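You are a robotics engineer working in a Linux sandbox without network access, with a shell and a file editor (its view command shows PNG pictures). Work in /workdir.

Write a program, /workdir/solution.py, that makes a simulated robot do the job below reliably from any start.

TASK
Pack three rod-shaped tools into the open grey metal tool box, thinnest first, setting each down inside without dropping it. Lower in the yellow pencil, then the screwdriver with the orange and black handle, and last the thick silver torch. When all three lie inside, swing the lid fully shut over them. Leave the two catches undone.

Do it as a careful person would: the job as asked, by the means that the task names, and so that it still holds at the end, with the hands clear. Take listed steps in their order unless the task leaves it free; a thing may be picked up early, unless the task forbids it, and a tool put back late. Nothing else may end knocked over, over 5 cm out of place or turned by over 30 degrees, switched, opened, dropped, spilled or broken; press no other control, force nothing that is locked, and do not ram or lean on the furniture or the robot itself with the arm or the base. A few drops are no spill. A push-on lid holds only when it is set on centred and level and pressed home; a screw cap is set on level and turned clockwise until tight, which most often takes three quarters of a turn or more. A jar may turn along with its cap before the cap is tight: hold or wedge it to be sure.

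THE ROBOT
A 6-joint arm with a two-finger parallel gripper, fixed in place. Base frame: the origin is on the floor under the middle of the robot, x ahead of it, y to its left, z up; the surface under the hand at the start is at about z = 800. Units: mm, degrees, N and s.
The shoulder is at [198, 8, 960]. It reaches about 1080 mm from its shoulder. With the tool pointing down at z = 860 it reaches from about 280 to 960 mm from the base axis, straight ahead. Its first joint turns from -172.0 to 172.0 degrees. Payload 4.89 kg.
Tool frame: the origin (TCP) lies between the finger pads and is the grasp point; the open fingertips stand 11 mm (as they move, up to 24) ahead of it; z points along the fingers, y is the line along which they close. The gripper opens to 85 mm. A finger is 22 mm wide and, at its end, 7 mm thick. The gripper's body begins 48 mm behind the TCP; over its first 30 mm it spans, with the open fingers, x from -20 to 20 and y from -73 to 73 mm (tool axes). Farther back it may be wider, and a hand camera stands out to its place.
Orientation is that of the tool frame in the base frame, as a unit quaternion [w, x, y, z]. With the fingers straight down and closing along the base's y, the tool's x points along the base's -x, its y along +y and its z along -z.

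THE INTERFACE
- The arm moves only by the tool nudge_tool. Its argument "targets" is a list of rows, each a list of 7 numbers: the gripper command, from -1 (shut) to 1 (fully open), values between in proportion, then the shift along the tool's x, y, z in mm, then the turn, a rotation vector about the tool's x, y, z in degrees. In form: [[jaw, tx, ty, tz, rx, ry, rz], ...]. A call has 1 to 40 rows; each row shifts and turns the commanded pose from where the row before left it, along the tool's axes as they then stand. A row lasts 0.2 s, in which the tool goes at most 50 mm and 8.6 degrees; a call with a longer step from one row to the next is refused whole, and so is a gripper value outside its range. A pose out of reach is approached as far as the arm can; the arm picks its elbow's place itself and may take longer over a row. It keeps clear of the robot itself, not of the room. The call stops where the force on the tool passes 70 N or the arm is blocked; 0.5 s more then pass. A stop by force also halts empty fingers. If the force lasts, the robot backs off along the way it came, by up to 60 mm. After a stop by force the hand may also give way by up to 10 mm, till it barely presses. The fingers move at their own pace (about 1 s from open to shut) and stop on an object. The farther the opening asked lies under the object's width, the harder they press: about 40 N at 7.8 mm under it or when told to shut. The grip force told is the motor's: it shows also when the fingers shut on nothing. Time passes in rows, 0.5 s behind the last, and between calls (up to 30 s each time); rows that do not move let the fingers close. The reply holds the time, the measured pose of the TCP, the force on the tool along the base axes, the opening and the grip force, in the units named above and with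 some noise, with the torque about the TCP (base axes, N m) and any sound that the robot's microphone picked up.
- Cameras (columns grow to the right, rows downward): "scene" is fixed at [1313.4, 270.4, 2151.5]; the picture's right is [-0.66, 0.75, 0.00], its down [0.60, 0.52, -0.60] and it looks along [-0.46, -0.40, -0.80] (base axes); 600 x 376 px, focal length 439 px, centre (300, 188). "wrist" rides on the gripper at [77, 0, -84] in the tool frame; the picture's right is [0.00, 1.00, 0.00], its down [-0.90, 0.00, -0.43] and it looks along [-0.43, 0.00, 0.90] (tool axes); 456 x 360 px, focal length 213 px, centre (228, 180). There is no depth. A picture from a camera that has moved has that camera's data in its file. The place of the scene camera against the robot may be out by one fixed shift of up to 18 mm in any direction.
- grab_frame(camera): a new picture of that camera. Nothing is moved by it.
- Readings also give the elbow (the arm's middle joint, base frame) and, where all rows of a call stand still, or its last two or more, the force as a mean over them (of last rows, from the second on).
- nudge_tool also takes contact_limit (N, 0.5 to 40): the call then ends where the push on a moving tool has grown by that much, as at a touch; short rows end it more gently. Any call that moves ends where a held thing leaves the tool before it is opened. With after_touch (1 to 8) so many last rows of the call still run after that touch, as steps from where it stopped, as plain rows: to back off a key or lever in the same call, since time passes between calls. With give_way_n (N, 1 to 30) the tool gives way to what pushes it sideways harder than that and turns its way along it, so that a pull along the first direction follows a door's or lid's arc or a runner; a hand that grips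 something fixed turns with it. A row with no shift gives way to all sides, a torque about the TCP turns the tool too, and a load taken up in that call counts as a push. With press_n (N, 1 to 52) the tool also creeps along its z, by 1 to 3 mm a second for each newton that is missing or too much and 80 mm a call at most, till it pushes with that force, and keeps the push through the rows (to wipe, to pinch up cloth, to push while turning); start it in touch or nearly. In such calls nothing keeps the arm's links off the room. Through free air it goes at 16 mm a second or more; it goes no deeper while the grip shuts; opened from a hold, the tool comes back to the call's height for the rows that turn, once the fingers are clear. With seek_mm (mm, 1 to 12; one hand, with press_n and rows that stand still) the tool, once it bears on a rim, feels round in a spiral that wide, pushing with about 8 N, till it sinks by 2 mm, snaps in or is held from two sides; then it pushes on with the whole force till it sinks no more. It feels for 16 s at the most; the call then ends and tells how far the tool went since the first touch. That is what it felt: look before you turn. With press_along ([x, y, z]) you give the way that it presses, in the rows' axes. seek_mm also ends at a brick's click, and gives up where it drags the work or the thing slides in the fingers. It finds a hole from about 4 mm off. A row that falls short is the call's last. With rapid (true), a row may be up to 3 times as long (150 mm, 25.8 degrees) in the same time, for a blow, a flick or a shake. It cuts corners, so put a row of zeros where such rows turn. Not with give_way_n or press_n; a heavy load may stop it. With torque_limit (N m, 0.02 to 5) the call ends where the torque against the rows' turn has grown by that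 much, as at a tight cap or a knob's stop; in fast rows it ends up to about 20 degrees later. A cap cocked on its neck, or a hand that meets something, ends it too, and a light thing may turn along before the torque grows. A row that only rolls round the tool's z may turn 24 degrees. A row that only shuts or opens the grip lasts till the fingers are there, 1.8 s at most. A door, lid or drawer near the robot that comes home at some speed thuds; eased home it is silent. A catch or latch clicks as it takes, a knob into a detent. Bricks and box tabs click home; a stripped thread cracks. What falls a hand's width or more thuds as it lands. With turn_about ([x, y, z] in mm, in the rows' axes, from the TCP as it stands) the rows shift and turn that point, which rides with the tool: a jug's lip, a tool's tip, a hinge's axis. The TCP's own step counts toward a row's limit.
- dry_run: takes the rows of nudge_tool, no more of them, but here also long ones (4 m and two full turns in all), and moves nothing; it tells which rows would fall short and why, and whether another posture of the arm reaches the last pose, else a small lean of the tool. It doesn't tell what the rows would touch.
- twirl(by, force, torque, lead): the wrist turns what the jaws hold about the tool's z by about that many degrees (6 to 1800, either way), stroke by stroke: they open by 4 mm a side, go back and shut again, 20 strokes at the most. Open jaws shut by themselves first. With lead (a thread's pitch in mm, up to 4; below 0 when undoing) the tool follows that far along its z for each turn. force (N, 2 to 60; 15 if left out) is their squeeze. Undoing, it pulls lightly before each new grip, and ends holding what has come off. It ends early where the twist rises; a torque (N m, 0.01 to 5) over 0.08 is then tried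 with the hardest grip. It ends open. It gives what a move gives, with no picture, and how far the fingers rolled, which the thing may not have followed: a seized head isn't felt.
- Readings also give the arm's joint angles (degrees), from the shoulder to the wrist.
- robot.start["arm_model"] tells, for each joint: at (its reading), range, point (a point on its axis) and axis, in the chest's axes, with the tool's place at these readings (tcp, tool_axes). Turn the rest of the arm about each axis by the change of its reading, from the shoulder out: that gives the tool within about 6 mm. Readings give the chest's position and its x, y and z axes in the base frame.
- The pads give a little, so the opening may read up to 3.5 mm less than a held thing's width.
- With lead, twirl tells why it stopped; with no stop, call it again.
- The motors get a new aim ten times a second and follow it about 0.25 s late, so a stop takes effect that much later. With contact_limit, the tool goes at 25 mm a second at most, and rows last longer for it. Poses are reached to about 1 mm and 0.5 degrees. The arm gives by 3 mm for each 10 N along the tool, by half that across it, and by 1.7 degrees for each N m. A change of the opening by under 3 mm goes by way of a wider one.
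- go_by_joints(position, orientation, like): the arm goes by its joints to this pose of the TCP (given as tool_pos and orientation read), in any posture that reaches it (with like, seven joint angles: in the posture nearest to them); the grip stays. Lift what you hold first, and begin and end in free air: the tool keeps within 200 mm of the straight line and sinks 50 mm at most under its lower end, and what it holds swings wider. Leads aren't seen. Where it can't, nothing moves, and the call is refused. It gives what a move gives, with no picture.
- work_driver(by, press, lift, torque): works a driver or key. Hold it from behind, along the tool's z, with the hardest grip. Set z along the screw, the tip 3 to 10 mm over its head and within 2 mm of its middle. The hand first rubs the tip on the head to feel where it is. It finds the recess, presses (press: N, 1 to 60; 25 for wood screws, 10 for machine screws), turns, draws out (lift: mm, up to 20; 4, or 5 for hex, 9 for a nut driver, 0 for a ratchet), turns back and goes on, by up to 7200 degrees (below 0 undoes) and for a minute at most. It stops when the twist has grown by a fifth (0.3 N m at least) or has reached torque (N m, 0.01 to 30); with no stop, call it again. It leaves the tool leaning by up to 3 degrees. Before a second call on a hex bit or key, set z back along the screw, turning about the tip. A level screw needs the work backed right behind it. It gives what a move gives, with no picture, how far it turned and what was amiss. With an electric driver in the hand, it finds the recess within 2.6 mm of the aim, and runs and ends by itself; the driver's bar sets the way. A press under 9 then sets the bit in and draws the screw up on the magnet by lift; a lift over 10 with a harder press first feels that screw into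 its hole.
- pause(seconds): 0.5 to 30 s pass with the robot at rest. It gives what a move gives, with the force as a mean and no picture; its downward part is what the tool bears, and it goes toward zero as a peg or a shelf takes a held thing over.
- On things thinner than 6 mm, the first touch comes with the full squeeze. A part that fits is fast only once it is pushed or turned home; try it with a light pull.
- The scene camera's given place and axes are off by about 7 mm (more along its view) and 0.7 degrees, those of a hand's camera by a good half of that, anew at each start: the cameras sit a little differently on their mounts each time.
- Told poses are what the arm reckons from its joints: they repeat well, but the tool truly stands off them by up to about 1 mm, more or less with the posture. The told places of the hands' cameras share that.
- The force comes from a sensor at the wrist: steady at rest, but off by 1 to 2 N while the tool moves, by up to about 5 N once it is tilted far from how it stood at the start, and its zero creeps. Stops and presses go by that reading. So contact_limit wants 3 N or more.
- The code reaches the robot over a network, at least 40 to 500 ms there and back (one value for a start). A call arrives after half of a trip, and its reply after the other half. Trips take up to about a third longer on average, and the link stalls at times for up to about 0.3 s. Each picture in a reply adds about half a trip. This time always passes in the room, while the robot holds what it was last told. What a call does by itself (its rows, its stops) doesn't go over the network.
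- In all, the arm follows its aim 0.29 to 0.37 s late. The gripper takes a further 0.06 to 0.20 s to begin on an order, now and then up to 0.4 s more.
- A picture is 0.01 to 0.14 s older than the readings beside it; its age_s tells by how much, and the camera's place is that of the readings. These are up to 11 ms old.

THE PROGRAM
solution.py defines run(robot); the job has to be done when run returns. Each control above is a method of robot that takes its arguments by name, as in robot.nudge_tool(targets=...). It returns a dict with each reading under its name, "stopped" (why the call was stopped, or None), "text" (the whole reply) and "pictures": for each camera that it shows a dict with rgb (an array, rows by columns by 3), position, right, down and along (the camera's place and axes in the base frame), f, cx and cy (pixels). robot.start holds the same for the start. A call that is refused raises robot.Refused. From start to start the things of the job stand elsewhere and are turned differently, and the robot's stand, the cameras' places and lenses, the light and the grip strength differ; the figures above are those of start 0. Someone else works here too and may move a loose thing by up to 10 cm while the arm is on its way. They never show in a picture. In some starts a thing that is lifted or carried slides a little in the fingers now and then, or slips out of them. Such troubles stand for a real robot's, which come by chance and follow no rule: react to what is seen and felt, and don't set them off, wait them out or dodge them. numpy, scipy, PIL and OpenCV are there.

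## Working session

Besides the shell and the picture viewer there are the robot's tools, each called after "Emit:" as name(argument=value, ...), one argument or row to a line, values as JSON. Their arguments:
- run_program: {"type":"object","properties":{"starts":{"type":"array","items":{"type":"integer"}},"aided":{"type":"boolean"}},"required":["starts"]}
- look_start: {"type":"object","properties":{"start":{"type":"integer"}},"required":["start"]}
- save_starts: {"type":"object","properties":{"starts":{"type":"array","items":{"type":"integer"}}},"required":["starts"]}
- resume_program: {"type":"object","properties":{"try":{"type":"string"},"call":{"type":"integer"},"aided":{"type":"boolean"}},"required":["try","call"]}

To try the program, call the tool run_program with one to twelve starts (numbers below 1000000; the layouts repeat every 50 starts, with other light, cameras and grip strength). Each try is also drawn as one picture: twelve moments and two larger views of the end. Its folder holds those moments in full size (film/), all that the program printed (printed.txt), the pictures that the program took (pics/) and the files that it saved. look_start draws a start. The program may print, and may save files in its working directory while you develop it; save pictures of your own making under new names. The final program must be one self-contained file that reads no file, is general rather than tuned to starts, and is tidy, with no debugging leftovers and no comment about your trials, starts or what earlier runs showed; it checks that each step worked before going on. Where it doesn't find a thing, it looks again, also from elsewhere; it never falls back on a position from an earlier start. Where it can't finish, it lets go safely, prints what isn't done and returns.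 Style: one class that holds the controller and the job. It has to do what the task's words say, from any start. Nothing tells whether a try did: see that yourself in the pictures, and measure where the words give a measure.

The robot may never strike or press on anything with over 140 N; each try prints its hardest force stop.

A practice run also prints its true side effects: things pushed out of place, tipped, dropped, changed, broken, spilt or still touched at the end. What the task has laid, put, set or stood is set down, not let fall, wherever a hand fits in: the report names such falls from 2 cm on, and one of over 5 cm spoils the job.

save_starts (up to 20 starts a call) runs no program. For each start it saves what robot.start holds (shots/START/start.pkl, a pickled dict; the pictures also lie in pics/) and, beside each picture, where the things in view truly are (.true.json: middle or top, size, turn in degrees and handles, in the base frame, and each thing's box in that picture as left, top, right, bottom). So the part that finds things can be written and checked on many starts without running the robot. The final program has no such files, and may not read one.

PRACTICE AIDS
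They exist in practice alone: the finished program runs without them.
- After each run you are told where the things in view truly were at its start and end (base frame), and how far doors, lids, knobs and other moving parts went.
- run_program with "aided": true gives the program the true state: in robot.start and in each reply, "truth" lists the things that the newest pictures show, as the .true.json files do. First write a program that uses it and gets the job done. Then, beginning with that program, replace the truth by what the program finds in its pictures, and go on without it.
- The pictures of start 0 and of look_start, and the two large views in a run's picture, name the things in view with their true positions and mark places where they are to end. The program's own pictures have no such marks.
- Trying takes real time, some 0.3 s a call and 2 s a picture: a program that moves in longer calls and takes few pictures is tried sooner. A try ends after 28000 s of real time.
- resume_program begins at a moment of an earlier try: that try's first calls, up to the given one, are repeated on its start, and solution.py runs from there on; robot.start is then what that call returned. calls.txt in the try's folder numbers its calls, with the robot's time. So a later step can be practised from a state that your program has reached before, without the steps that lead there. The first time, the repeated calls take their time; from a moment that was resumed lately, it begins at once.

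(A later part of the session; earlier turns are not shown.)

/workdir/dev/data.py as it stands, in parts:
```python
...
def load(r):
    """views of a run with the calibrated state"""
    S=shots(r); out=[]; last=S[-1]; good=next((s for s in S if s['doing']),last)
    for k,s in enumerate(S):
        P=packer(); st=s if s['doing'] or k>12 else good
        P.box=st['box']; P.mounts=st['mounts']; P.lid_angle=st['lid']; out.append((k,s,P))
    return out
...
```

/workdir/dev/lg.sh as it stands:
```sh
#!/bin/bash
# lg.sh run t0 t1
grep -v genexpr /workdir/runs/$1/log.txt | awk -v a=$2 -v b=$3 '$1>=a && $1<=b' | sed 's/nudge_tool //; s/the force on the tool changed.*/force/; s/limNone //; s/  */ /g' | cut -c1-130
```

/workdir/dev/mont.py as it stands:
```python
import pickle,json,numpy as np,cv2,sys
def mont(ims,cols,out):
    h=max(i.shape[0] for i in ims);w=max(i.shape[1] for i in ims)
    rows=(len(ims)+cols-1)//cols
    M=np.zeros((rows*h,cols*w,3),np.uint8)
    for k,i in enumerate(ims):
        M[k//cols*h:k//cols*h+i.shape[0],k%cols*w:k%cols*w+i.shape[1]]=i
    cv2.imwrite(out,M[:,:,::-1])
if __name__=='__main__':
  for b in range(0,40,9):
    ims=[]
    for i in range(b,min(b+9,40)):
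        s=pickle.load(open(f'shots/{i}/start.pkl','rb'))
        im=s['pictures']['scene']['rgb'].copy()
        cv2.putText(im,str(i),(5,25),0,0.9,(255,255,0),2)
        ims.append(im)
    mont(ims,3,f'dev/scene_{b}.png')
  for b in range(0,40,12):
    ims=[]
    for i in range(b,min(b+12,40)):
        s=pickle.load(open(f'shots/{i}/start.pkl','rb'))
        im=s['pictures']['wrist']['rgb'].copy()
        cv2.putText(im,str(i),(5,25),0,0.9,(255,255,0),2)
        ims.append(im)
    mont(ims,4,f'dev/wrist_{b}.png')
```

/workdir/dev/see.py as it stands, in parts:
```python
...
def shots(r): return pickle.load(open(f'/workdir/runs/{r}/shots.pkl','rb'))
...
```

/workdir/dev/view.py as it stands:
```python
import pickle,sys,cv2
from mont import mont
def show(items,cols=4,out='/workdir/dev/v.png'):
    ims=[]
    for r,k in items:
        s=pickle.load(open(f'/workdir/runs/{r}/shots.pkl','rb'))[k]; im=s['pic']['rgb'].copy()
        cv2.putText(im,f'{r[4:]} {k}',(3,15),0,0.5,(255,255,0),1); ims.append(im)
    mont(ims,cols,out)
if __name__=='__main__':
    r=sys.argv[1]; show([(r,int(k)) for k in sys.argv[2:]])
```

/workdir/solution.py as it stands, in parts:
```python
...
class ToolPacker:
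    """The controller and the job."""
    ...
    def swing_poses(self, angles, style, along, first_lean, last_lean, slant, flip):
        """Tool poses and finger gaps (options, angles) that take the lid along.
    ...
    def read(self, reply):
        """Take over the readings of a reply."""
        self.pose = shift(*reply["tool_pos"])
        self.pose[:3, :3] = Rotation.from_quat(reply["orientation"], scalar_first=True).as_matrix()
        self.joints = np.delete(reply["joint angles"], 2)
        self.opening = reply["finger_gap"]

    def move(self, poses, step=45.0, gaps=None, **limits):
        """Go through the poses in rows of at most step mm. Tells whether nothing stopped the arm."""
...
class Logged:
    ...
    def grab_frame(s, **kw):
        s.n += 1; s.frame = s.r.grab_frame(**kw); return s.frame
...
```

```bash
cd /workdir/dev; grep -c DRAG moved.txt; grep -E "FAIL|NOLOOK|look|DRAG.*DRAG" moved.txt; echo; grep DRAG moved.txt | grep -vE "FAIL|NOLOOK|look|DRAG.*DRAG" | cut -c1-90
```

```text
34
5 pen 180 (135,-76,88) r752 gap25 FAIL
5 pen 300 (240,-137,88) r770 gap131 FAIL
10 tor 300 (-192,-59,-44) r519 gap17 FAIL
12 scr 0 (255,69,-81) r1044 gap123 look(h0 d372 lean50) DRAG(84,32,55,1,2) -20,18,31
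12 scr 60 (220,130,-81) r1046 gap89 look(h0 d365 lean57) DRAG(84,32,72,1,3) -20,1,31
12 scr 120 (150,130,-81) r989 gap20 look(h3 d310 lean43) FAIL
12 scr 240 (150,8,-81) r923 gap18 look(h0 d384 lean45) FAIL
12 scr 300 (220,8,-81) r984 gap88 look(h0 d334 lean52) DRAG(85,14,43,1,0) -27,0,30
14 scr 0 (262,15,116) r1025 gap113 look(h0 d347 lean50) DRAG(-77,-31,41,0,-10) -49,-18,24
14 scr 60 (227,76,116) r1023 gap78 look(h0 d409 lean49) DRAG(-78,-32,61,0,-14) -71,2,-17
14 scr 120 (157,76,116) r964 gap8 look(h0 d448 lean53) FAIL
21 pen 180 (133,39,-101) r620 gap10 FAIL
25 scr 60 (-147,-159,79) r831 gap25 FAIL
33 pen 60 (-164,-164,-101) r642 gap44 FAIL
47 tor 0 (-178,102,-131) r758 gap14 FAIL

2 pen 180 (183,110,-55) r502 gap27 DRAG(53,-5,-14,0,7) 0,0,10
3 tor 180 (-46,-593,136) r1041 gap320 DRAG(-20,28,0,0,0) -19,0,29
3 tor 240 (-11,-654,136) r1056 gap380 DRAG(-19,28,23,1,-15) -16,3,20
3 tor 300 (59,-654,136) r1007 gap380 DRAG(-19,25,0,0,0) -18,0,26
4 scr 0 (616,-105,-151) r1045 gap425 DRAG(51,0,-15,0,0) -48,0,0
4 scr 60 (581,-45,-151) r1057 gap390 DRAG(60,0,-15,0,0) -48,0,-14
5 pen 120 (170,-15,88) r682 gap60 DRAG(37,0,-31,0,-26) 0,0,13
5 pen 240 (170,-137,88) r793 gap61 DRAG(61,4,45,1,-14) 47,0,14
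11 pen 180 (117,-335,145) r673 gap83 DRAG(-71,0,22,0,0) 0,0,15 L2
14 scr 240 (157,-46,116) r904 gap8 DRAG(-78,-15,-38,1,0) -49,0,-8
17 scr 0 (50,-455,-139) r1101 gap177 DRAG(-21,32,14,1,0) -48,0,0
17 scr 300 (15,-515,-139) r1111 gap237 DRAG(0,32,10,1,0) -47,0,0
21 pen 120 (168,100,-101) r550 gap45 DRAG(-71,-4,18,0,-1) 0,0,13
21 pen 240 (168,-22,-101) r662 gap45 DRAG(-64,-2,-24,1,-15) 0,0,12
21 scr 180 (-332,-35,-132) r972 gap113 DRAG(-77,0,21,0,3) -47,0,0
21 scr 240 (-297,-95,-132) r987 gap94 DRAG(-78,0,25,0,0) -47,0,0
23 pen 120 (163,122,100) r615 gap41 DRAG(3,0,-31,0,-34) 0,0,0
23 pen 240 (163,1,100) r736 gap41 DRAG(-11,-1,-40,0,-32) 4,2,-9
23 pen 300 (233,1,100) r734 gap111 DRAG(61,0,-17,0,-25) 0,0,0
23 scr 180 (-547,-10,48) r1068 gap318 DRAG(78,0,-14,0,0) -48,0,-11
23 scr 240 (-512,-71,48) r1088 gap296 DRAG(84,0,-17,0,0) -48,0,-14
26 scr 60 (514,-100,-145) r1067 gap328 DRAG(46,0,-15,0,0) -48,0,0
27 tor 240 (216,-72,169) r646 gap18 DRAG(-70,-1,30,0,0) -20,0,0
37 scr 0 (-138,-413,64) r1080 gap122 DRAG(-1,-32,17,1,0) -47,0,0
37 scr 240 (-243,-474,64) r1060 gap208 DRAG(-37,-32,20,1,0) -47,0,0
37 scr 300 (-173,-474,64) r1103 gap185 DRAG(54,-32,19,1,0) -48,0,0
43 pen 180 (161,122,118) r604 gap15 DRAG(-71,5,-32,0,-35) 0,0,-9
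43 pen 240 (196,61,118) r670 gap50 DRAG(-11,5,-27,0,-34) 0,0,-14
43 pen 300 (266,61,118) r687 gap120 DRAG(37,0,-16,0,-26) 0,0,-14
```

Emit:
run_program(
  starts=[112,114,173,162,164,155,143,165,208,199],
  aided=true,
)

```text
start 112: the program ran to its end; ended at 414 s after 120 calls; force stops 0; side effects: none; picture: runs/016_start112/film.png
truly, at the start (base frame, mm): pencil middle [288.0, -353.0, 804.0], turned 19.0 degrees; tool box middle [450.0, -651.0, 866.0], turned -90.0 degrees; cross screwdriver middle [519.0, -836.0, 815.0], turned -171.0 degrees; torch middle [369.0, -180.0, 822.0], turned 147.0 degrees; tool box lid middle [450.0, -810.0, 1025.0], turned to 105.0 degrees (shut 0.0, open 105.0)
truly, at the end (base frame, mm): pencil middle [357.0, -625.0, 807.0], turned 27.0 degrees; tool box middle [450.0, -651.0, 866.0], turned -90.0 degrees; cross screwdriver middle [519.0, -836.0, 815.0], turned -171.0 degrees; torch middle [369.0, -180.0, 822.0], turned 147.0 degrees; tool box lid middle [450.0, -810.0, 1025.0], turned to 105.0 degrees (shut 0.0, open 105.0); meter on key middle [528.0, -1020.0, 825.0], slid to -0.0 (shut 0.0, open 2.0); moisture meter middle [560.0, -1020.0, 813.0], turned -90.0 degrees; rubber stamp middle [530.0, -1110.0, 839.0], turned -82.0 degrees; right tool box catch middle [340.0, -520.0, 891.0], turned to 80.0 degrees (shut 0.0, open 80.0)
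truly, parts that move: tool box lid turns from 0 (shut) to 105 (open) degrees: 105 at the start, 105 to 105 on the way, 105 at the end; left tool box catch turns from 0 (shut) to 80 (open) degrees: 80 at the start, 80 to 80 on the way, 80 at the end; right tool box catch turns from 0 (shut) to 80 (open) degrees: 80 at the start, 80 to 80 on the way, 80 at the end; gauge plunger slides from 0 (shut) to 40 (open) mm: -0 at the start, -0 to -0 on the way, -0 at the end; meter on key slides from 0 (shut) to 2 (open) mm: -0 at the start, -0 to -0 on the way, -0 at the end
138 DRAG screwdriver [ 85.  28. -50.   0.  15.] [-209.  -98.]
156 PICK FAILED screwdriver
164 DRAG screwdriver [ 85.  32. -50.   0.  15.] [-209.  -97.]
188 PICK FAILED screwdriver
291 DRAG screwdriver [ 85.  31. -51.   0.  15.] [-209.  -97.]
315 PICK FAILED screwdriver
Stopped: the screwdriver is out of reach. Not done: screwdriver into the box, torch into the box, shut the lid.
real 527s

start 114: the program ran to its end; ended at 393 s after 117 calls; force stops 0; side effects: none; picture: runs/016_start114/film.png
truly, at the start (base frame, mm): pencil middle [267.0, -335.0, 804.0], turned 58.0 degrees; tool box middle [450.0, -651.0, 866.0], turned -90.0 degrees; cross screwdriver middle [465.0, -843.0, 815.0], turned 26.0 degrees; torch middle [353.0, -155.0, 822.0], turned 126.0 degrees; tool box lid middle [450.0, -810.0, 1025.0], turned to 105.0 degrees (shut 0.0, open 105.0)
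truly, at the end (base frame, mm): tool box middle [451.0, -673.0, 866.0], turned -90.0 degrees; tool box lid middle [451.0, -668.0, 962.0], turned to -0.0 degrees (shut 0.0, open 105.0); right tool box catch middle [341.0, -542.0, 891.0], turned to 80.0 degrees (shut 0.0, open 80.0); left tool box catch middle [561.0, -543.0, 891.0], turned to 80.0 degrees (shut 0.0, open 80.0)
truly, parts that move: tool box lid turns from 0 (shut) to 105 (open) degrees: 105 at the start, -0 to 105 on the way, -0 at the end; left tool box catch turns from 0 (shut) to 80 (open) degrees: 80 at the start, 80 to 80 on the way, 80 at the end; right tool box catch turns from 0 (shut) to 80 (open) degrees: 80 at the start, 80 to 80 on the way, 80 at the end; meter on key slides from 0 (shut) to 2 (open) mm: -0 at the start, -0 to -0 on the way, -0 at the end; gauge plunger slides from 0 (shut) to 40 (open) mm: -0 at the start, -0 to -0 on the way, -0 at the end; gauge clear key slides from 0 (shut) to 2 (open) mm: -0 at the start, -0 to -0 on the way, -0 at the end
136 DRAG screwdriver [-78. -31. -38.   1.   0.] [-175.    0.]
160 PICK FAILED screwdriver
168 DRAG screwdriver [-78. -21.  47.   0.  -4.] [-175.   -2.]
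192 inhand screwdriver err [ 6.  0. -6.] yaw 0
379   #112 nudge_tool rows5 limNone -> [ 449.3 -527.1  990.7] F[-2.3 -0.2 -1.4] gap76.4  ['heard: thud']
The three tools lie in the box and its lid is shut.
real 483s

start 173: the program ran to its end; ended at 396 s after 125 calls; force stops 0; side effects: none; picture: runs/016_start173/film.png
truly, at the start (base frame, mm): pencil middle [650.0, -175.0, 804.0], turned 177.0 degrees; tool box middle [664.0, -382.0, 866.0], turned 77.0 degrees; cross screwdriver middle [564.0, -849.0, 815.0], turned 125.0 degrees; torch middle [696.0, -7.0, 822.0], turned 67.0 degrees; tool box lid middle [700.0, -226.0, 1025.0], turned to 105.0 degrees (shut 0.0, open 105.0)
truly, at the end (base frame, mm): tool box middle [664.0, -382.0, 866.0], turned 77.0 degrees; tool box lid middle [663.0, -387.0, 962.0], turned to -0.0 degrees (shut 0.0, open 105.0); left tool box catch middle [527.0, -484.0, 891.0], turned to 80.0 degrees (shut 0.0, open 80.0); right tool box catch middle [742.0, -534.0, 891.0], turned to 80.0 degrees (shut 0.0, open 80.0)
truly, parts that move: tool box lid turns from 0 (shut) to 105 (open) degrees: 105 at the start, -0 to 105 on the way, -0 at the end; left tool box catch turns from 0 (shut) to 80 (open) degrees: 80 at the start, 80 to 80 on the way, 80 at the end; right tool box catch turns from 0 (shut) to 80 (open) degrees: 80 at the start, 80 to 80 on the way, 80 at the end; gauge plunger slides from 0 (shut) to 40 (open) mm: -0 at the start, -0 to -0 on the way, -0 at the end; meter on key slides from 0 (shut) to 2 (open) mm: -0 at the start, -0 to -0 on the way, -0 at the end
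58 DRAG pencil [  1.   2. -20.   0. -35.] [-37.  65.]
82   #24 nudge_tool rows11 lim12 -> [ 640.8 -167.1  833. ] F[-0.4 -0.8 -0.1] gap0.0 stopped in row 3: the held thing left the tool; the commande 
95 DRAG pencil [ 32.   1. -15.   0. -25.] [-37.  68.]
The three tools lie in the box and its lid is shut.
real 500s

start 162: the program ran to its end; ended at 288 s after 82 calls; force stops 0; side effects: none; picture: runs/016_start162/film.png
truly, at the start (base frame, mm): pencil middle [288.0, -353.0, 804.0], turned 19.0 degrees; tool box middle [450.0, -651.0, 866.0], turned -90.0 degrees; cross screwdriver middle [519.0, -836.0, 815.0], turned -170.0 degrees; torch middle [369.0, -180.0, 822.0], turned 147.0 degrees; tool box lid middle [450.0, -810.0, 1025.0], turned to 105.0 degrees (shut 0.0, open 105.0)
truly, at the end (base frame, mm): pencil middle [560.0, -658.0, 807.0], turned 135.0 degrees; tool box middle [450.0, -651.0, 866.0], turned -90.0 degrees; cross screwdriver middle [519.0, -836.0, 815.0], turned -170.0 degrees; torch middle [369.0, -180.0, 822.0], turned 147.0 degrees; tool box lid middle [450.0, -810.0, 1025.0], turned to 105.0 degrees (shut 0.0, open 105.0); meter on key middle [528.0, -1020.0, 825.0], slid to -0.0 (shut 0.0, open 2.0); right tool box catch middle [340.0, -520.0, 891.0], turned to 80.0 degrees (shut 0.0, open 80.0); moisture meter middle [560.0, -1020.0, 813.0], turned -90.0 degrees; rubber stamp middle [530.0, -1110.0, 839.0], turned -82.0 degrees
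truly, parts that move: tool box lid turns from 0 (shut) to 105 (open) degrees: 105 at the start, 105 to 105 on the way, 105 at the end; left tool box catch turns from 0 (shut) to 80 (open) degrees: 80 at the start, 80 to 80 on the way, 80 at the end; right tool box catch turns from 0 (shut) to 80 (open) degrees: 80 at the start, 80 to 80 on the way, 80 at the end; meter on key slides from 0 (shut) to 2 (open) mm: -0 at the start, -0 to -0 on the way, -0 at the end; gauge plunger slides from 0 (shut) to 40 (open) mm: -0 at the start, -0 to -0 on the way, -0 at the end
183 DRAG screwdriver [ 85.  32. -52.   0.  12.] [-279.  -28.]
206 PICK FAILED screwdriver
218 DRAG screwdriver [ 85.  32. -50.   0.  15.] [-279.  -27.]
245 PICK FAILED screwdriver
253 DRAG screwdriver [ 85.  31. -50.   0.  15.] [-279.  -27.]
278 PICK FAILED screwdriver
Stopped: the screwdriver is out of reach. Not done: screwdriver into the box, torch into the box, shut the lid.
real 360s

start 164: the program ran to its end; ended at 431 s after 140 calls; force stops 0; side effects: none; picture: runs/016_start164/film.png
truly, at the start (base frame, mm): pencil middle [267.0, -335.0, 804.0], turned 58.0 degrees; tool box middle [450.0, -651.0, 866.0], turned -90.0 degrees; cross screwdriver middle [465.0, -843.0, 815.0], turned 26.0 degrees; torch middle [353.0, -155.0, 822.0], turned 126.0 degrees; tool box lid middle [450.0, -810.0, 1025.0], turned to 105.0 degrees (shut 0.0, open 105.0)
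truly, at the end (base frame, mm): tool box middle [451.0, -678.0, 866.0], turned -90.0 degrees; tool box lid middle [451.0, -673.0, 962.0], turned to -0.0 degrees (shut 0.0, open 105.0); right tool box catch middle [342.0, -546.0, 891.0], turned to 80.0 degrees (shut 0.0, open 80.0); left tool box catch middle [562.0, -548.0, 891.0], turned to 80.0 degrees (shut 0.0, open 80.0)
truly, parts that move: tool box lid turns from 0 (shut) to 105 (open) degrees: 105 at the start, -0 to 105 on the way, -0 at the end; left tool box catch turns from 0 (shut) to 80 (open) degrees: 80 at the start, 80 to 80 on the way, 80 at the end; right tool box catch turns from 0 (shut) to 80 (open) degrees: 80 at the start, 80 to 80 on the way, 80 at the end; meter on key slides from 0 (shut) to 2 (open) mm: -0 at the start, -0 to -0 on the way, -0 at the end; gauge plunger slides from 0 (shut) to 40 (open) mm: -0 at the start, -0 to -0 on the way, -0 at the end
78 PICK FAILED pencil
194 DRAG screwdriver [-78. -31. -39.   1.   0.] [-70. -35.]
211 PICK FAILED screwdriver
219 DRAG screwdriver [-78. -31. -39.   1.   0.] [-70. -35.]
242 inhand screwdriver err [ 6. -8. -5.] yaw -6
417   #135 nudge_tool rows5 limNone -> [ 449.9 -530.2  990.2] F[ 0.1 -0.5 -0.3] gap76.3  ['heard: thud']
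The three tools lie in the box and its lid is shut.
real 522s

start 155: the program ran to its end; ended at 450 s after 128 calls; force stops 0; side effects: none; picture: runs/016_start155/film.png
truly, at the start (base frame, mm): pencil middle [578.0, 437.0, 804.0], turned -124.0 degrees; tool box middle [712.0, 264.0, 866.0], turned 148.0 degrees; cross screwdriver middle [943.0, -47.0, 815.0], turned -50.0 degrees; torch middle [445.0, 504.0, 822.0], turned -27.0 degrees; tool box lid middle [577.0, 349.0, 1025.0], turned to 105.0 degrees (shut 0.0, open 105.0)
truly, at the end (base frame, mm): tool box middle [712.0, 264.0, 866.0], turned 148.0 degrees; tool box lid middle [716.0, 261.0, 962.0], turned to -0.0 degrees (shut 0.0, open 105.0); left tool box catch middle [764.0, 101.0, 891.0], turned to 80.0 degrees (shut 0.0, open 80.0); right tool box catch middle [881.0, 287.0, 891.0], turned to 80.0 degrees (shut 0.0, open 80.0)
truly, parts that move: tool box lid turns from 0 (shut) to 105 (open) degrees: 105 at the start, -0 to 105 on the way, -0 at the end; left tool box catch turns from 0 (shut) to 80 (open) degrees: 80 at the start, 80 to 80 on the way, 80 at the end; right tool box catch turns from 0 (shut) to 80 (open) degrees: 80 at the start, 80 to 80 on the way, 80 at the end; gauge plunger slides from 0 (shut) to 40 (open) mm: -0 at the start, -0 to -0 on the way, -0 at the end
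64 DRAG pencil [62.  4. 32.  1. -8.] [-103.  -71.]
94   #24 nudge_tool rows17 lim12 -> [529.3 373.8 833.6] F[ 1.1 -0.5 -0.3] gap0.0 stopped in row 3: the held thing left the tool; the commande 
111 DRAG pencil [62.  4. 32.  1.  0.] [-105.  -35.]
The three tools lie in the box and its lid is shut.
real 552s

start 143: the program ran to its end; ended at 377 s after 106 calls; force stops 0; side effects: none; picture: runs/016_start143/film.png
truly, at the start (base frame, mm): pencil middle [596.0, 168.0, 804.0], turned -152.0 degrees; tool box middle [718.0, -63.0, 866.0], turned 90.0 degrees; cross screwdriver middle [536.0, -482.0, 815.0], turned 97.0 degrees; torch middle [648.0, 367.0, 822.0], turned 84.0 degrees; tool box lid middle [717.0, 97.0, 1025.0], turned to 105.0 degrees (shut 0.0, open 105.0)
truly, at the end (base frame, mm): tool box middle [719.0, -62.0, 866.0], turned 90.0 degrees; tool box lid middle [719.0, -67.0, 962.0], turned to -0.0 degrees (shut 0.0, open 105.0); right tool box catch middle [829.0, -193.0, 891.0], turned to 80.0 degrees (shut 0.0, open 80.0); left tool box catch middle [609.0, -192.0, 891.0], turned to 80.0 degrees (shut 0.0, open 80.0)
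truly, parts that move: tool box lid turns from 0 (shut) to 105 (open) degrees: 105 at the start, -0 to 105 on the way, -0 at the end; left tool box catch turns from 0 (shut) to 80 (open) degrees: 80 at the start, 80 to 80 on the way, 80 at the end; right tool box catch turns from 0 (shut) to 80 (open) degrees: 80 at the start, 80 to 80 on the way, 80 at the end; gauge plunger slides from 0 (shut) to 40 (open) mm: -0 at the start, -0 to -0 on the way, -0 at the end; meter on key slides from 0 (shut) to 2 (open) mm: -0 at the start, -0 to -0 on the way, -0 at the end; gauge clear key slides from 0 (shut) to 2 (open) mm: -0 at the start, -0 to -0 on the way, -0 at the end
63 DRAG pencil [ -4.   3. -14.   0. -34.] [-0. 66.]
92 PICK FAILED pencil
The three tools lie in the box and its lid is shut.
real 465s

start 165: the program ran to its end; ended at 373 s after 112 calls; force stops 0; side effects: none; picture: runs/016_start165/film.png
truly, at the start (base frame, mm): pencil middle [692.0, 8.0, 804.0], turned -171.0 degrees; tool box middle [692.0, -255.0, 866.0], turned 98.0 degrees; cross screwdriver middle [557.0, -622.0, 815.0], turned -119.0 degrees; torch middle [641.0, 162.0, 822.0], turned 64.0 degrees; tool box lid middle [669.0, -96.0, 1025.0], turned to 105.0 degrees (shut 0.0, open 105.0)
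truly, at the end (base frame, mm): tool box middle [692.0, -255.0, 866.0], turned 98.0 degrees; tool box lid middle [693.0, -260.0, 962.0], turned to -0.0 degrees (shut 0.0, open 105.0); left tool box catch middle [601.0, -399.0, 891.0], turned to 80.0 degrees (shut 0.0, open 80.0); right tool box catch middle [819.0, -368.0, 891.0], turned to 80.0 degrees (shut 0.0, open 80.0)
truly, parts that move: tool box lid turns from 0 (shut) to 105 (open) degrees: 105 at the start, -0 to 105 on the way, -0 at the end; left tool box catch turns from 0 (shut) to 80 (open) degrees: 80 at the start, 80 to 80 on the way, 80 at the end; right tool box catch turns from 0 (shut) to 80 (open) degrees: 80 at the start, 80 to 80 on the way, 80 at the end; meter on key slides from 0 (shut) to 2 (open) mm: -0 at the start, -0 to -0 on the way, -0 at the end
63 DRAG pencil [62. -0. 21.  1. -0.] [-70.  35.]
The three tools lie in the box and its lid is shut.
real 500s

start 208: the program ran to its end; ended at 551 s after 170 calls; force stops 0; side effects: pencil was let fall 2 cm into its place; cross screwdriver was let fall 2 cm into its place; picture: runs/016_start208/film.png
truly, at the start (base frame, mm): pencil middle [588.0, -242.0, 804.0], turned 109.0 degrees; tool box middle [424.0, -595.0, 866.0], turned 138.0 degrees; cross screwdriver middle [103.0, -799.0, 815.0], turned -155.0 degrees; torch middle [732.0, -138.0, 822.0], turned 126.0 degrees; tool box lid middle [305.0, -489.0, 1025.0], turned to 105.0 degrees (shut 0.0, open 105.0)
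truly, at the end (base frame, mm): pencil middle [337.0, -626.0, 807.0], turned -126.0 degrees; tool box middle [424.0, -595.0, 866.0], turned 138.0 degrees; cross screwdriver middle [463.0, -542.0, 816.0], turned -123.0 degrees; torch middle [534.0, -533.0, 822.0], turned -106.0 degrees; tool box lid middle [305.0, -488.0, 1025.0], turned to 105.0 degrees (shut 0.0, open 105.0); left tool box catch middle [448.0, -764.0, 891.0], turned to 80.0 degrees (shut 0.0, open 80.0); right tool box catch middle [595.0, -600.0, 891.0], turned to 80.0 degrees (shut 0.0, open 80.0); wood crumb middle [643.0, -564.0, 802.0], turned 18.0 degrees; wood crumb middle [685.0, -603.0, 802.0], turned -92.0 degrees; gauge plunger middle [750.0, -863.0, 962.0], slid to -0.0 (shut 0.0, open 40.0); wood crumb middle [733.0, -649.0, 802.0], turned -40.0 degrees; wood crumb middle [680.0, -553.0, 802.0], turned -110.0 degrees; wood crumb middle [722.0, -604.0, 802.0], turned 16.0 degrees; wood crumb middle [712.0, -555.0, 802.0], turned -85.0 degrees; wood crumb middle [766.0, -649.0, 802.0], turned 10.0 degrees; wood crumb middle [669.0, -511.0, 802.0], turned -113.0 degrees
truly, parts that move: tool box lid turns from 0 (shut) to 105 (open) degrees: 105 at the start, 105 to 105 on the way, 105 at the end; right tool box catch turns from 0 (shut) to 80 (open) degrees: 80 at the start, 80 to 80 on the way, 80 at the end; left tool box catch turns from 0 (shut) to 80 (open) degrees: 80 at the start, 80 to 80 on the way, 80 at the end; meter on key slides from 0 (shut) to 2 (open) mm: -0 at the start, -0 to -0 on the way, -0 at the end; gauge plunger slides from 0 (shut) to 40 (open) mm: -0 at the start, -0 to -0 on the way, -0 at the end; gauge clear key slides from 0 (shut) to 2 (open) mm: -0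 at the start, -0 to -0 on the way, -0 at the end; gauge on key slides from 0 (shut) to 2 (open) mm: -0 at the start, -0 to -0 on the way, -0 at the end
150 PICK FAILED screwdriver
247 PICK FAILED torch
398 DRAG torch [  5.  28.  33.   1. -15.] [-175. -144.]
428 PICK FAILED torch
Stopped: the torch is out of reach. Not done: torch into the box, shut the lid.
real 656s

start 199: the program ran to its end; ended at 304 s after 95 calls; force stops 0; side effects: none; picture: runs/016_start199/film.png
truly, at the start (base frame, mm): pencil middle [430.0, -228.0, 804.0], turned -140.0 degrees; tool box middle [486.0, -499.0, 866.0], turned 133.0 degrees; cross screwdriver middle [110.0, -614.0, 815.0], turned -127.0 degrees; torch middle [757.0, 8.0, 822.0], turned -71.0 degrees; tool box lid middle [377.0, -382.0, 1025.0], turned to 105.0 degrees (shut 0.0, open 105.0)
truly, at the end (base frame, mm): tool box middle [486.0, -499.0, 866.0], turned 133.0 degrees; tool box lid middle [490.0, -502.0, 962.0], turned to -0.0 degrees (shut 0.0, open 105.0); right tool box catch middle [656.0, -519.0, 891.0], turned to 80.0 degrees (shut 0.0, open 80.0); gauge plunger middle [750.0, -650.0, 962.0], slid to -0.0 (shut 0.0, open 40.0); left tool box catch middle [495.0, -669.0, 891.0], turned to 80.0 degrees (shut 0.0, open 80.0)
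truly, parts that move: tool box lid turns from 0 (shut) to 105 (open) degrees: 105 at the start, -0 to 105 on the way, -0 at the end; right tool box catch turns from 0 (shut) to 80 (open) degrees: 80 at the start, 80 to 80 on the way, 80 at the end; left tool box catch turns from 0 (shut) to 80 (open) degrees: 80 at the start, 80 to 80 on the way, 80 at the end; gauge plunger slides from 0 (shut) to 40 (open) mm: -0 at the start, -0 to -0 on the way, -0 at the end; meter on key slides from 0 (shut) to 2 (open) mm: -0 at the start, -0 to -0 on the way, -0 at the end; gauge clear key slides from 0 (shut) to 2 (open) mm: -0 at the start, -0 to -0 on the way, -0 at the end
The three tools lie in the box and its lid is shut.
real 431s
```

```bash
cd /workdir; dev/lg.sh 016_start112 130 200; echo; dev/lg.sh 016_start164 385 425; echo; dev/lg.sh 016_start208 240 560 | grep -v " view_from \| survey " | cut -c1-110
```

```text
 131.7 #35 rows27 -> [ 392.7 -657.8 1288.8] F[ 0.1 0. -0.6] gap84.8 
 131.7 check_box [ 449.2 -650. ] lid 105 support 0.66 err [-1. -0.8] -0.0 true lid 105.0
 131.7 find pencil shot11 pack m0.61 [ 357. -622.] off 1 err 3 z807
 137.7 #37 rows16 -> [ 244.3 -876.1 970.4] F[ 1.2 -1.4 -0.7] gap84.8 
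 137.7 find screwdriver shot13 locate m0.65 [ 508. -839.] err 11 z815
 137.7 DRAG screwdriver [ 85. 28. -50. 0. 15.] [-209. -98.]
 142.1 #39 rows1 -> [ 244.3 -876.2 970.5] F[ 0.7 -1.1 -0.8] gap54.8 
 148.3 #40 rows26 -> [ 296.1 -898.7 902.2] F[ 0.4 -1.5 -0.7] gap54.8 
 152.5 #41 rows7 lim10 -> [ 357.8 -869.3 861.5] F[ 0.5 -1.4 -0.6] gap54.8 
 152.5 find screwdriver shot14 still_there m0.35 [ 495. -1058.] off 287 err 283 z815
 155.6 #43 rows4 -> [ 296.2 -898.8 902.5] F[ 1.2 -1.1 -1.2] gap54.8 
 155.6 PICK FAILED screwdriver
 161.7 #44 rows24 -> [ 243.8 -891.9 971.5] F[ 0.2 -1.5 -1.2] gap54.8 
 163.6 #45 rows1 -> [ 244.1 -892. 971.2] F[ 0.5 -1.2 -0.9] gap84.8 
 163.6 find screwdriver shot15 locate m0.87 [ 514. -836.] err 5 z815
 163.6 DRAG screwdriver [ 85. 32. -50. 0. 15.] [-209. -97.]
 168.4 #47 rows1 -> [ 244.1 -892. 971.2] F[ 0.7 -1.3 -1. ] gap54.8 
 174.2 #48 rows24 -> [ 297.9 -900.2 900.8] F[ 0.4 -1.2 -0.7] gap54.8 
 178.4 #49 rows7 lim10 -> [ 360.2 -869.9 860.6] F[ 0.8 -1.7 -1. ] gap54.8 
 181.4 #50 rows5 lim10 -> [ 399.7 -850.1 834.8] F[ 0.5 -1.6 -1. ] gap54.8 
 183.4 #51 rows1 -> [ 399.7 -850.3 834.8] F[ 0.6 -1.3 -1.1] gap0.0 
 185.4 #52 rows1 -> [ 399.7 -850.3 834.8] F[ 0.5 -1.4 -1.1] gap55.2 
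 187.8 #53 rows7 -> [ 298.5 -899.4 900.7] F[ 0.8 -1.3 -1.1] gap55.2 
 187.8 PICK FAILED screwdriver
 194.5 #54 rows26 -> [ 240.3 -877.6 977.5] F[ 0.7 -1.5 -0.7] gap55.2 
 196.1 #55 rows1 -> [ 240.2 -877.6 977.4] F[ 0.6 -1.5 -0.9] gap85.2 
 196.1 find screwdriver shot16 locate m0.53 [ 495. -839.] err 24 z815

 391.8 #129 rows14 -> [ 448.5 -803.4 1155.2] F[-0.3 -0.3 0.4] gap85.2 
 393.0 #130 rows1 -> [ 448.5 -803.4 1155. ] F[-0.2 -0.6 0.3] gap76.3 
 396.1 #131 rows6 lim8 -> [ 449.3 -830.7 1106.8] F[ 0.3 -0.5 0.5] gap76.3 
 410.5 #132 rows40 lim25 -> [ 449.3 -564.9 989.4] F[-0.3 8.7 0.6] gap78.0 
 414.0 #133 rows13 lim25 -> [ 448.5 -565.5 955.5] F[-2. 8.9 -1.6] gap78.9 
 415.3 #134 rows2 lim8 -> [ 450. -565.5 950. ] F[ 0.5 8. -2. ] gap78.9 
 417.1 #135 rows5 -> [ 449.9 -530.2 990.2] F[ 0.1 -0.5 -0.3] gap76.3 ['heard: thud']
 421.9 #136 rows18 -> [ 447.9 -557. 1257.8] F[ 0.3 -0.5 0.4] gap76.3 
 423.4 #137 rows1 -> [ 447.9 -557. 1257.7] F[ 0.5 -0.8 0.6] gap85.2 

 243.4 #74 rows5 lim10 -> [ 767.4 -176.1 836.5] F[ 0.4 -0.5 -0.2] gap52.9 
 243.4 find torch shot23 still_there m0.26 [ 732. -149.] off 17 err 17 z822
 246.8 #76 rows7 -> [ 767.8 -175.9 966.1] F[ 0.2 -0.4 -0.6] gap52.9 
 246.8 PICK FAILED torch
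 251.8 #77 rows19 -> [ 794.9 -143.8 995.3] F[-0.5 -0.4 -0.8] gap52.9 
 253.4 #78 rows1 -> [ 795. -142.5 995.1] F[-0.4 -0.5 -0.6] gap84.7 
 253.4 find torch shot24 locate m0.76 [ 731. -135.] err 5 z822
 253.4 pick torch [-49. -23. -3. 1.] [-20. -96. 119. -21. 16.] [ 518. -494. 875.] settle23
 259.8 #80 rows1 -> [ 795. -142.5 995.1] F[-0.2 -0.5 -0.6] gap52.9 
 264.6 #81 rows20 -> [ 755.3 -179.9 965.5] F[-0.4 0.6 -1. ] gap52.9 
 268.6 #82 rows7 lim10 -> [ 755.1 -178.3 885.5] F[-0.6 0.5 -1.1] gap52.9 
 271.3 #83 rows5 lim10 -> [ 754.3 -179. 834.5] F[-0.3 0.2 -0.9] gap52.9 
 272.9 #84 rows1 -> [ 754.3 -179.2 834.7] F[-0.8 0.7 -1.3] gap29.2 
 274.7 #85 rows5 -> [ 754.9 -178.9 867.8] F[-0.3 0.8 -4. ] gap29.2 
 276.5 #86 rows5 -> [ 754.8 -178.7 965.3] F[-0.5 0.4 -3.8] gap29.2 
 284.2 #87 rows35 -> [ 480.8 -453.8 1060.3] F[ 0.6 -0.1 -2.5] gap29.2 
 284.2 inhand torch err [-3. -0. 1.] yaw 1
 293.2 #89 rows18 lim10 -> [ 516.2 -495.3 870.8] F[ 0.3 -0.3 -2.6] gap29.2 
 294.2 #90 rows1 -> [ 516. -495.3 873.5] F[-0.4 -0.1 -2.4] gap29.2 
 295.6 #91 rows1 -> [ 516.1 -495.3 873.5] F[ 0.4 -0.1 -0.9] gap43.3 
 299.0 #92 rows13 -> [ 481.3 -454.1 1058.7] F[ 0.5 0. -0.8] gap43.3 
 304.0 #93 rows19 -> [ 342.8 -520.5 1284.4] F[-0.5 -0.4 -1.3] gap43.3 
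 305.5 #94 rows1 -> [ 342.8 -520.5 1284.5] F[-0.9 0. -1. ] gap85.1 
 312.1 #96 rows26 -> [ 396.7 -549.3 1317.2] F[-0.4 -0.5 -0.4] gap85.1 
 312.1 check_box [ 423.9 -594.4] lid 105 support 0.65 err [ 0.5 -0.4] 0.0 true lid 105.0
 312.1 find torch shot26 pack m0.37 [ 534. -536.] off 168 err 163 z822
 312.1 find torch shot27 pack m0.41 [ 855. -337.] off 526 err 505 z822
 317.4 #98 rows9 -> [ 561.7 -561.4 1022. ] F[-0.6 -0.3 -0.5] gap85.1 
 317.4 find torch shot28 locate m0.39 [ 532. -543.] err 171 z822
 322.1 #101 rows13 -> [ 322.4 -296.8 1406.7] F[-0.5 -1. -1.2] gap85.1 
 324.8 #103 rows9 -> [ 455.5 40. 1407.1] F[-0.2 -0.7 -0.8] gap85.1 
 327.8 #105 rows9 -> [ 257.5 341.3 1406.8] F[-0.2 -0.3 -1.1] gap85.1 
 340.0 #108 rows29 -> [958.4 -16.2 997.3] F[-0.5 -0.1 -1. ] gap85.1 
 340.0 find torch shot34 locate m0.30 [1141. -40.] err 923 z822
 346.4 #110 rows20 -> [ 759.5 -648.5 1060.9] F[-0.3 -0.4 -1.3] gap85.1 
 346.4 find torch shot35 locate m0.30 [ 762. -604.] err 329 z822
 351.0 #112 rows12 -> [ 806.6 -379.3 994.6] F[-0.5 0. -1.4] gap85.1 
 351.0 find torch shot36 locate m0.33 [ 717. -550.] err 255 z822
 357.8 #114 rows22 -> [ 483.5 -612.3 983.6] F[-0.5 -0.3 -0.7] gap85.1 
 357.8 find torch shot37 locate m0.33 [ 448. -662.] err 311 z822
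 365.0 #116 rows23 -> [ 360.2 -275.7 972.1] F[-0.7 -1.2 -0.8] gap85.1 
 365.0 find torch shot38 locate m0.40 [ 385. -406.] err 274 z822
 375.6 #118 rows40 -> [ 103.8 -488.4 1042.3] F[-0.8 -0.7 -1.3] gap85.1 
 378.4 #119 rows10 -> [ 139.7 -486.8 973.4] F[-0.9 -0.9 -1.1] gap85.1 
 378.4 find torch shot39 locate m0.42 [ 235. -573.] err 336 z822
 384.4 #121 rows18 -> [ 151. -506.1 975.8] F[-0.9 -0.4 -1.1] gap85.1 
 384.4 find torch shot40 locate m0.34 [ 255. -551.] err 310 z822
 388.3 #123 rows19 -> [ 141.3 -462.5 1078.4] F[-0.7 -0.7 -2.2] gap85.1 
 393.8 #124 rows19 -> [ 569.3 -399.9 983.6] F[-0.8 -0.2 -1.3] gap85.1 
 393.8 find torch shot41 locate m0.31 [ 464. -534.] err 201 z822
 398.2 #126 rows11 -> [ 536.5 -708.4 985.2] F[-0.7 -0.4 -1.4] gap85.1 
 398.2 find torch shot42 locate m0.30 [ 314. -630.] err 375 z822
 398.2 DRAG torch [ 5. 28. 33. 1. -15.] [-175. -144.]
 404.8 #128 rows1 -> [ 536.9 -708.1 985. ] F[-0.8 -0.2 -1.3] gap53.3 
 413.4 #129 rows39 -> [ 162.2 -521.3 942.6] F[-0.9 0.3 -2.3] gap53.3 
 417.4 #130 rows7 lim10 -> [ 196.6 -553.3 877.8] F[-1.5 0.1 -2. ] gap53.3 
 417.4 find torch shot43 still_there m0.30 [ 240. -568.] off 9 err 327 z822
 421.3 #132 rows5 lim10 -> [ 217.6 -573.9 837.7] F[-1.3 -0.2 -2.5] gap53.3 
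 421.3 find torch shot44 still_there m0.28 [ 235. -574.] off 3 err 334 z822
 424.3 #134 rows1 -> [ 217.5 -573.9 837.3] F[-1.2 0. -2.4] gap0.0 
 426.1 #135 rows1 -> [ 217.5 -573.9 837.3] F[-1.4 0. -2.5] gap52.9 
 428.2 #136 rows7 -> [ 160.1 -520.3 941.1] F[-1. -0.2 -2.6] gap52.9 
 428.2 PICK FAILED torch
 430.7 #137 rows6 -> [ 138.8 -532.4 978.5] F[-0.7 -0.7 -2.1] gap52.9 
 432.2 #138 rows1 -> [ 138.8 -532.2 978.9] F[-1. -1. -2.3] gap84.7 
 432.2 find torch shot45 locate m0.40 [ 298. -510.] err 277 z822
 453.1 #141 rows18 -> [ 324.8 -297.3 1407.2] F[-0.2 -1.3 -1.6] gap84.7 
 456.1 #143 rows9 -> [ 455.7 39.9 1408.8] F[-0.7 -1. -1.1] gap84.7 
 459.1 #145 rows9 -> [ 260.1 341.6 1409. ] F[-0.4 -0.6 -1.3] gap84.7 
 470.8 #148 rows30 -> [961.8 -16.6 997.9] F[-0.6 -0.3 -1.2] gap84.7 
 470.8 find torch shot51 locate m0.30 [999. -1.] err 851 z822
 481.9 #150 rows40 -> [ 45.3 -1001. 1068.7] F[-0.5 -1.8 -1.6] gap84.7 
 484.9 #151 rows7 -> [ -167.1 -1011.6 971.4] F[-0.1 -2.2 -1.3] gap84.7 
 484.9 find torch shot52 locate m0.52 [ -52. -1223.] err 965 z822
 494.4 #153 rows37 -> [ -15.6 -1050.4 971.5] F[-0.7 -2.3 -1.7] gap84.7 
 494.4 find torch shot53 locate m0.42 [ -32. -1237.] err 960 z822
 503.8 #155 rows36 -> [ -32.8 -1040.7 972.1] F[-0.4 -2. -1.3] gap84.7 
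 503.8 find torch shot54 locate m0.52 [ -43. -1221.] err 963 z822
 511.3 #157 rows26 -> [ 753.2 -657.5 1062.3] F[-1.2 -0.9 -1.5] gap84.7 
 511.3 find torch shot55 locate m0.29 [ 770. -606.] err 338 z822
 517.6 #159 rows20 -> [ 418.5 -658.2 983.4] F[-0.3 -0.7 -1.8] gap84.7 
 517.6 find torch shot56 locate m0.36 [ 532. -549.] err 17 z822
 525.5 #161 rows26 -> [ 278.5 -334.8 973.1] F[-0.5 -1. -1.4] gap84.7 
 525.5 find torch shot57 locate m0.38 [ 385. -415.] err 268 z822
 530.5 #163 rows13 -> [ 148.2 -472.1 973.2] F[-0.3 -0.9 -1.2] gap84.7 
 530.5 find torch shot58 locate m0.40 [ 242. -575.] err 325 z822
 537.8 #165 rows17 -> [ 184. -769.1 985.6] F[-0.8 -0.9 -1.6] gap84.7 
 537.8 find torch shot59 locate m0.28 [ 329. -667.] err 260 z822
 544.6 #167 rows22 -> [ 600. -426.7 984.5] F[-0.4 -0.5 -0.8] gap84.7 
 544.6 find torch shot60 locate m0.31 [ 533. -544.] err 15 z822
 551.2 #169 rows16 -> [ 537.6 -707.3 985.5] F[-0.5 -1.5 -1.2] gap84.7 
 551.2 find torch shot61 locate m0.29 [ 263. -705.] err 335 z822
 551.2 pick torch none
```

```bash
cd /workdir/dev; python3 -c "
from view import show
show([('016_start208',k) for k in (23,26,27,28,56,60,39,52)]+[('016_start112',k) for k in (13,14,15,16)])"; ls ../runs/016_start164/film | tail -4; grep -n "swing" ../runs/016_start1{14,64}/log.txt | head -4
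```

```text
08_249s.png
09_296s.png
10_375s.png
11_431s.png
../runs/016_start114/log.txt:127: 342.8 swing fork [  0. -45.  45.   0.   1.]
../runs/016_start164/log.txt:152: 383.0 swing fork [  0. -45.  45.   0.   1.]
```

View /workdir/dev/v.png

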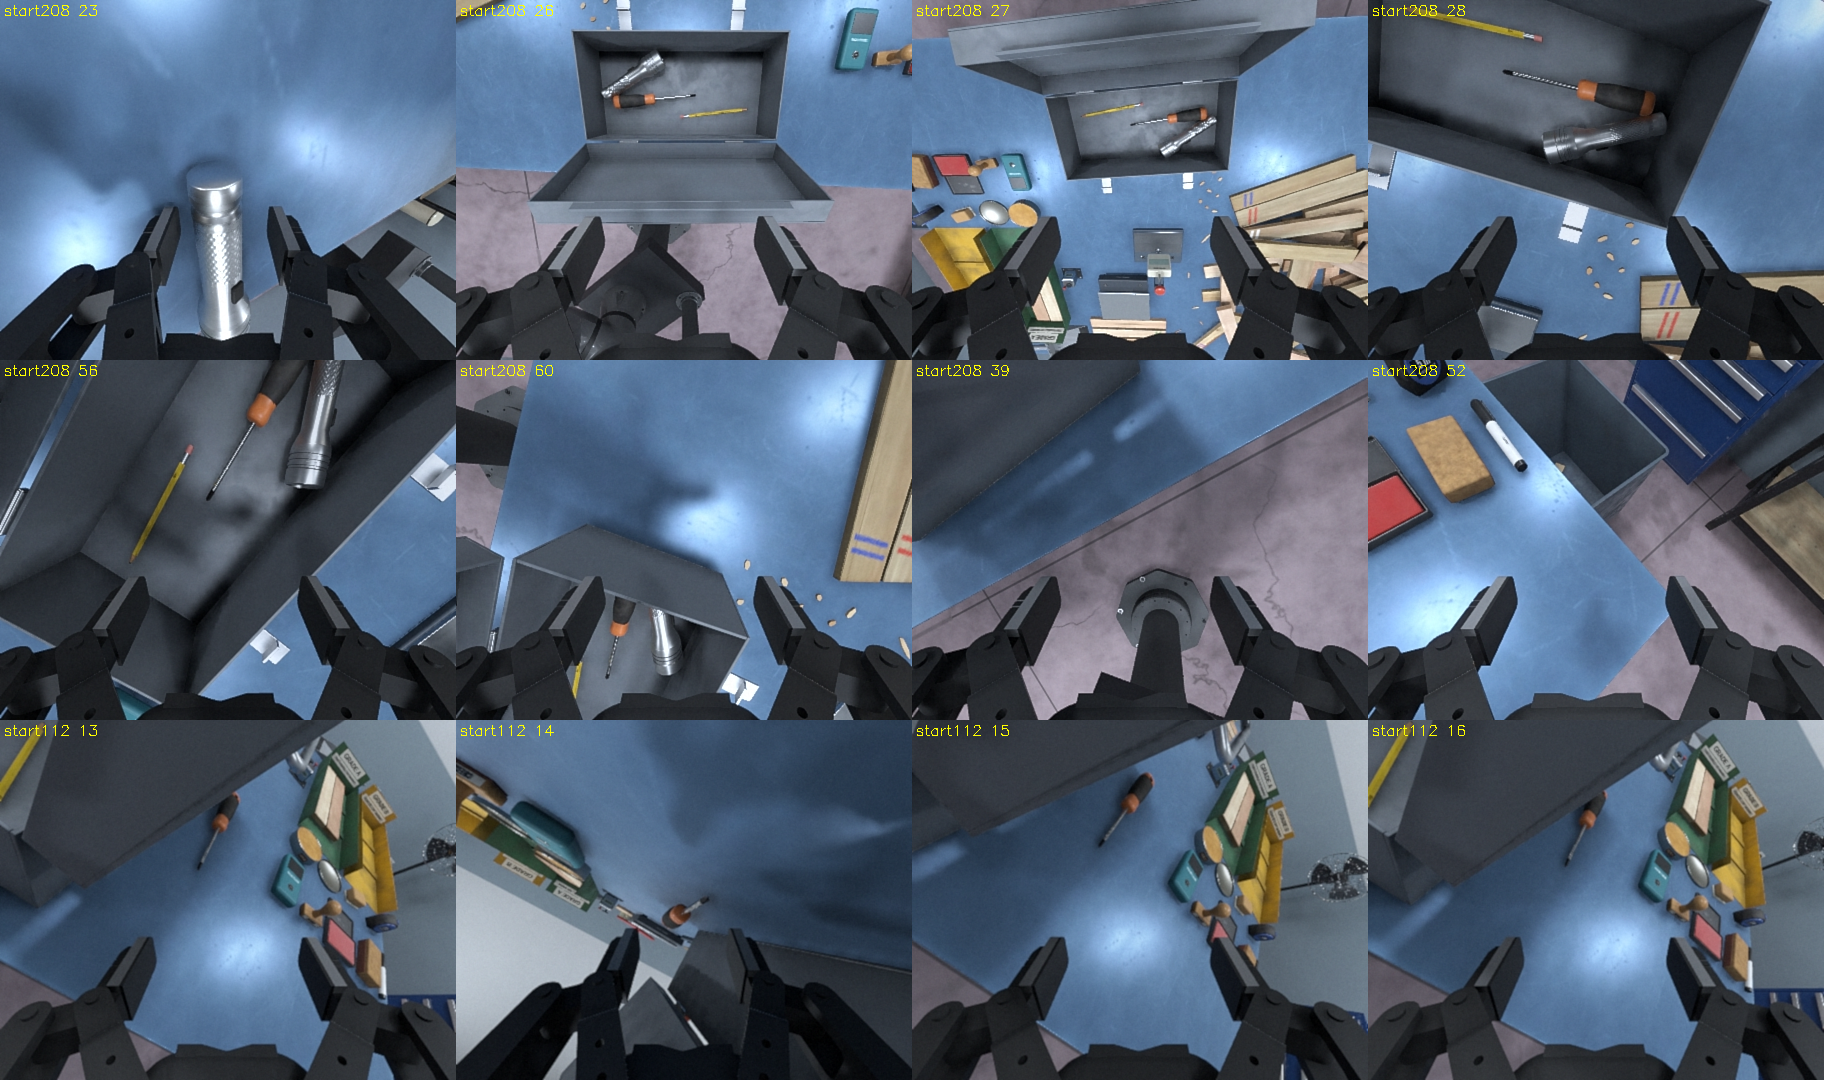

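```bash
cd /workdir; sed -n 126,136p runs/016_start164/calls.txt | cut -c1-150; grep -H "swing " runs/01[3456]*/log.txt | sed 's/runs.//; s/.log.txt//' | awk '{$2="";print}' | cut -c1-70; cat > dev/replay_lid.py <<'E'

import pickle
def run(robot):
    P=ToolPacker(robot); P.box=BOXPOSE; P.gap=76.3
    angles=np.r_[np.arange(105,10,-2.5),np.arange(10,4,-1),np.arange(4,-0.6,-0.5)]
    poses,gaps=(v[0] for v in P.swing_poses(angles,'fork',*np.array(OPTION,float)[:,None]))
    out=[]
    for a in range(1,len(poses),4):
        P.move(poses[a:a+4],gaps=gaps[a:a+4],contact_limit=25)
        o=robot.grab_frame(camera='wrist'); s=robot.grab_frame(camera='scene'); T={t['name']:t for t in o['truth']+s['truth']}
        print(angles[min(a+3,len(angles)-1)],np.round(o['force']),P.opening,T['tool box lid']['now'],T['tool box']['centre'][:2])
        out.append((o['pictures']['wrist']['rgb'],s['pictures']['scene']['rgb']))
    pickle.dump(out,open('lid.pkl','wb'))
E
python3 - <<'E'
import pickle
S=pickle.load(open('/workdir/runs/016_start164/shots.pkl','rb')); b=S[-3]['box']
src=''.join(open(f'/workdir/src/{n}.py').read() for n in ['a_head','b_model','c_plan','d_move','e_see','f_job'])
open('/workdir/solution.py','w').write(src+f'\nBOXPOSE=np.array({b.tolist()})\nOPTION=[0,-45,45,0,1]\n'+open('/workdir/dev/replay_lid.py').read())
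print(b[:2,3])
E
```

```text
126 376.6 s grab_frame
127 383.0 s nudge_tool
128 383.2 s grab_frame
129 391.8 s nudge_tool
130 393.0 s nudge_tool
131 396.1 s nudge_tool
132 410.5 s nudge_tool
133 414.0 s nudge_tool
134 415.3 s nudge_tool
135 417.1 s nudge_tool
136 421.9 s nudge_tool
013_start5:  swing fork [-55. 0. 45. 15. 1.]
013_start6:  swing fork [ 0. -30. 45. 0. 1.]
013_start9:  swing lip [ 0. -70. 35. 0. 1.]
014_start100:  swing fork [ 55. -45. 45. 0. 1.]
014_start101:  swing fork [ 0. -30. 35. 0. 0.]
014_start102:  swing fork [ 0. 0. 45. 30. 1.]
014_start104:  swing fork [ 0. -30. 35. 0. 1.]
014_start107:  swing fork [ 0. -15. 35. 0. 1.]
014_start108:  swing bar [30. 40. 75. 0. 0.]
014_start111:  swing bar [30. 40. 50. 30. 0.]
014_start113:  swing fork [110. -30. 45. 0. 1.]
014_start115:  swing fork [-55. 20. 35. 15. 1.]
014_start117:  swing fork [ 0. -55. 45. 0. 1.]
014_start123:  swing fork [ 0. 20. 35. -15. 0.]
014_start149:  swing bar [ 0. 40. 60. -15. 0.]
015_start103:  swing bar [30. 40. 75. 0. 1.]
015_start105:  swing fork [-55. 0. 45. 15. 1.]
015_start120:  swing fork [ 0. 20. 45. 30. 0.]
015_start138:  swing bar [-30. 40. 60. 15. 1.]
015_start158:  swing bar [30. 40. 75. 0. 0.]
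016_start114:  swing fork [ 0. -45. 45. 0. 1.]
016_start143:  swing fork [ 0. 0. 35. 0. 0.]
016_start155:  swing fork [-55. 20. 45. -15. 0.]
016_start164:  swing fork [ 0. -45. 45. 0. 1.]
016_start165:  swing fork [-55. 20. 35. -15. 0.]
016_start173:  swing fork [ 0. 20. 35. -15. 0.]
016_start199:  swing bar [ 0. 40. 60. 15. 1.]
[ 449.18484839 -652.17895819]
```

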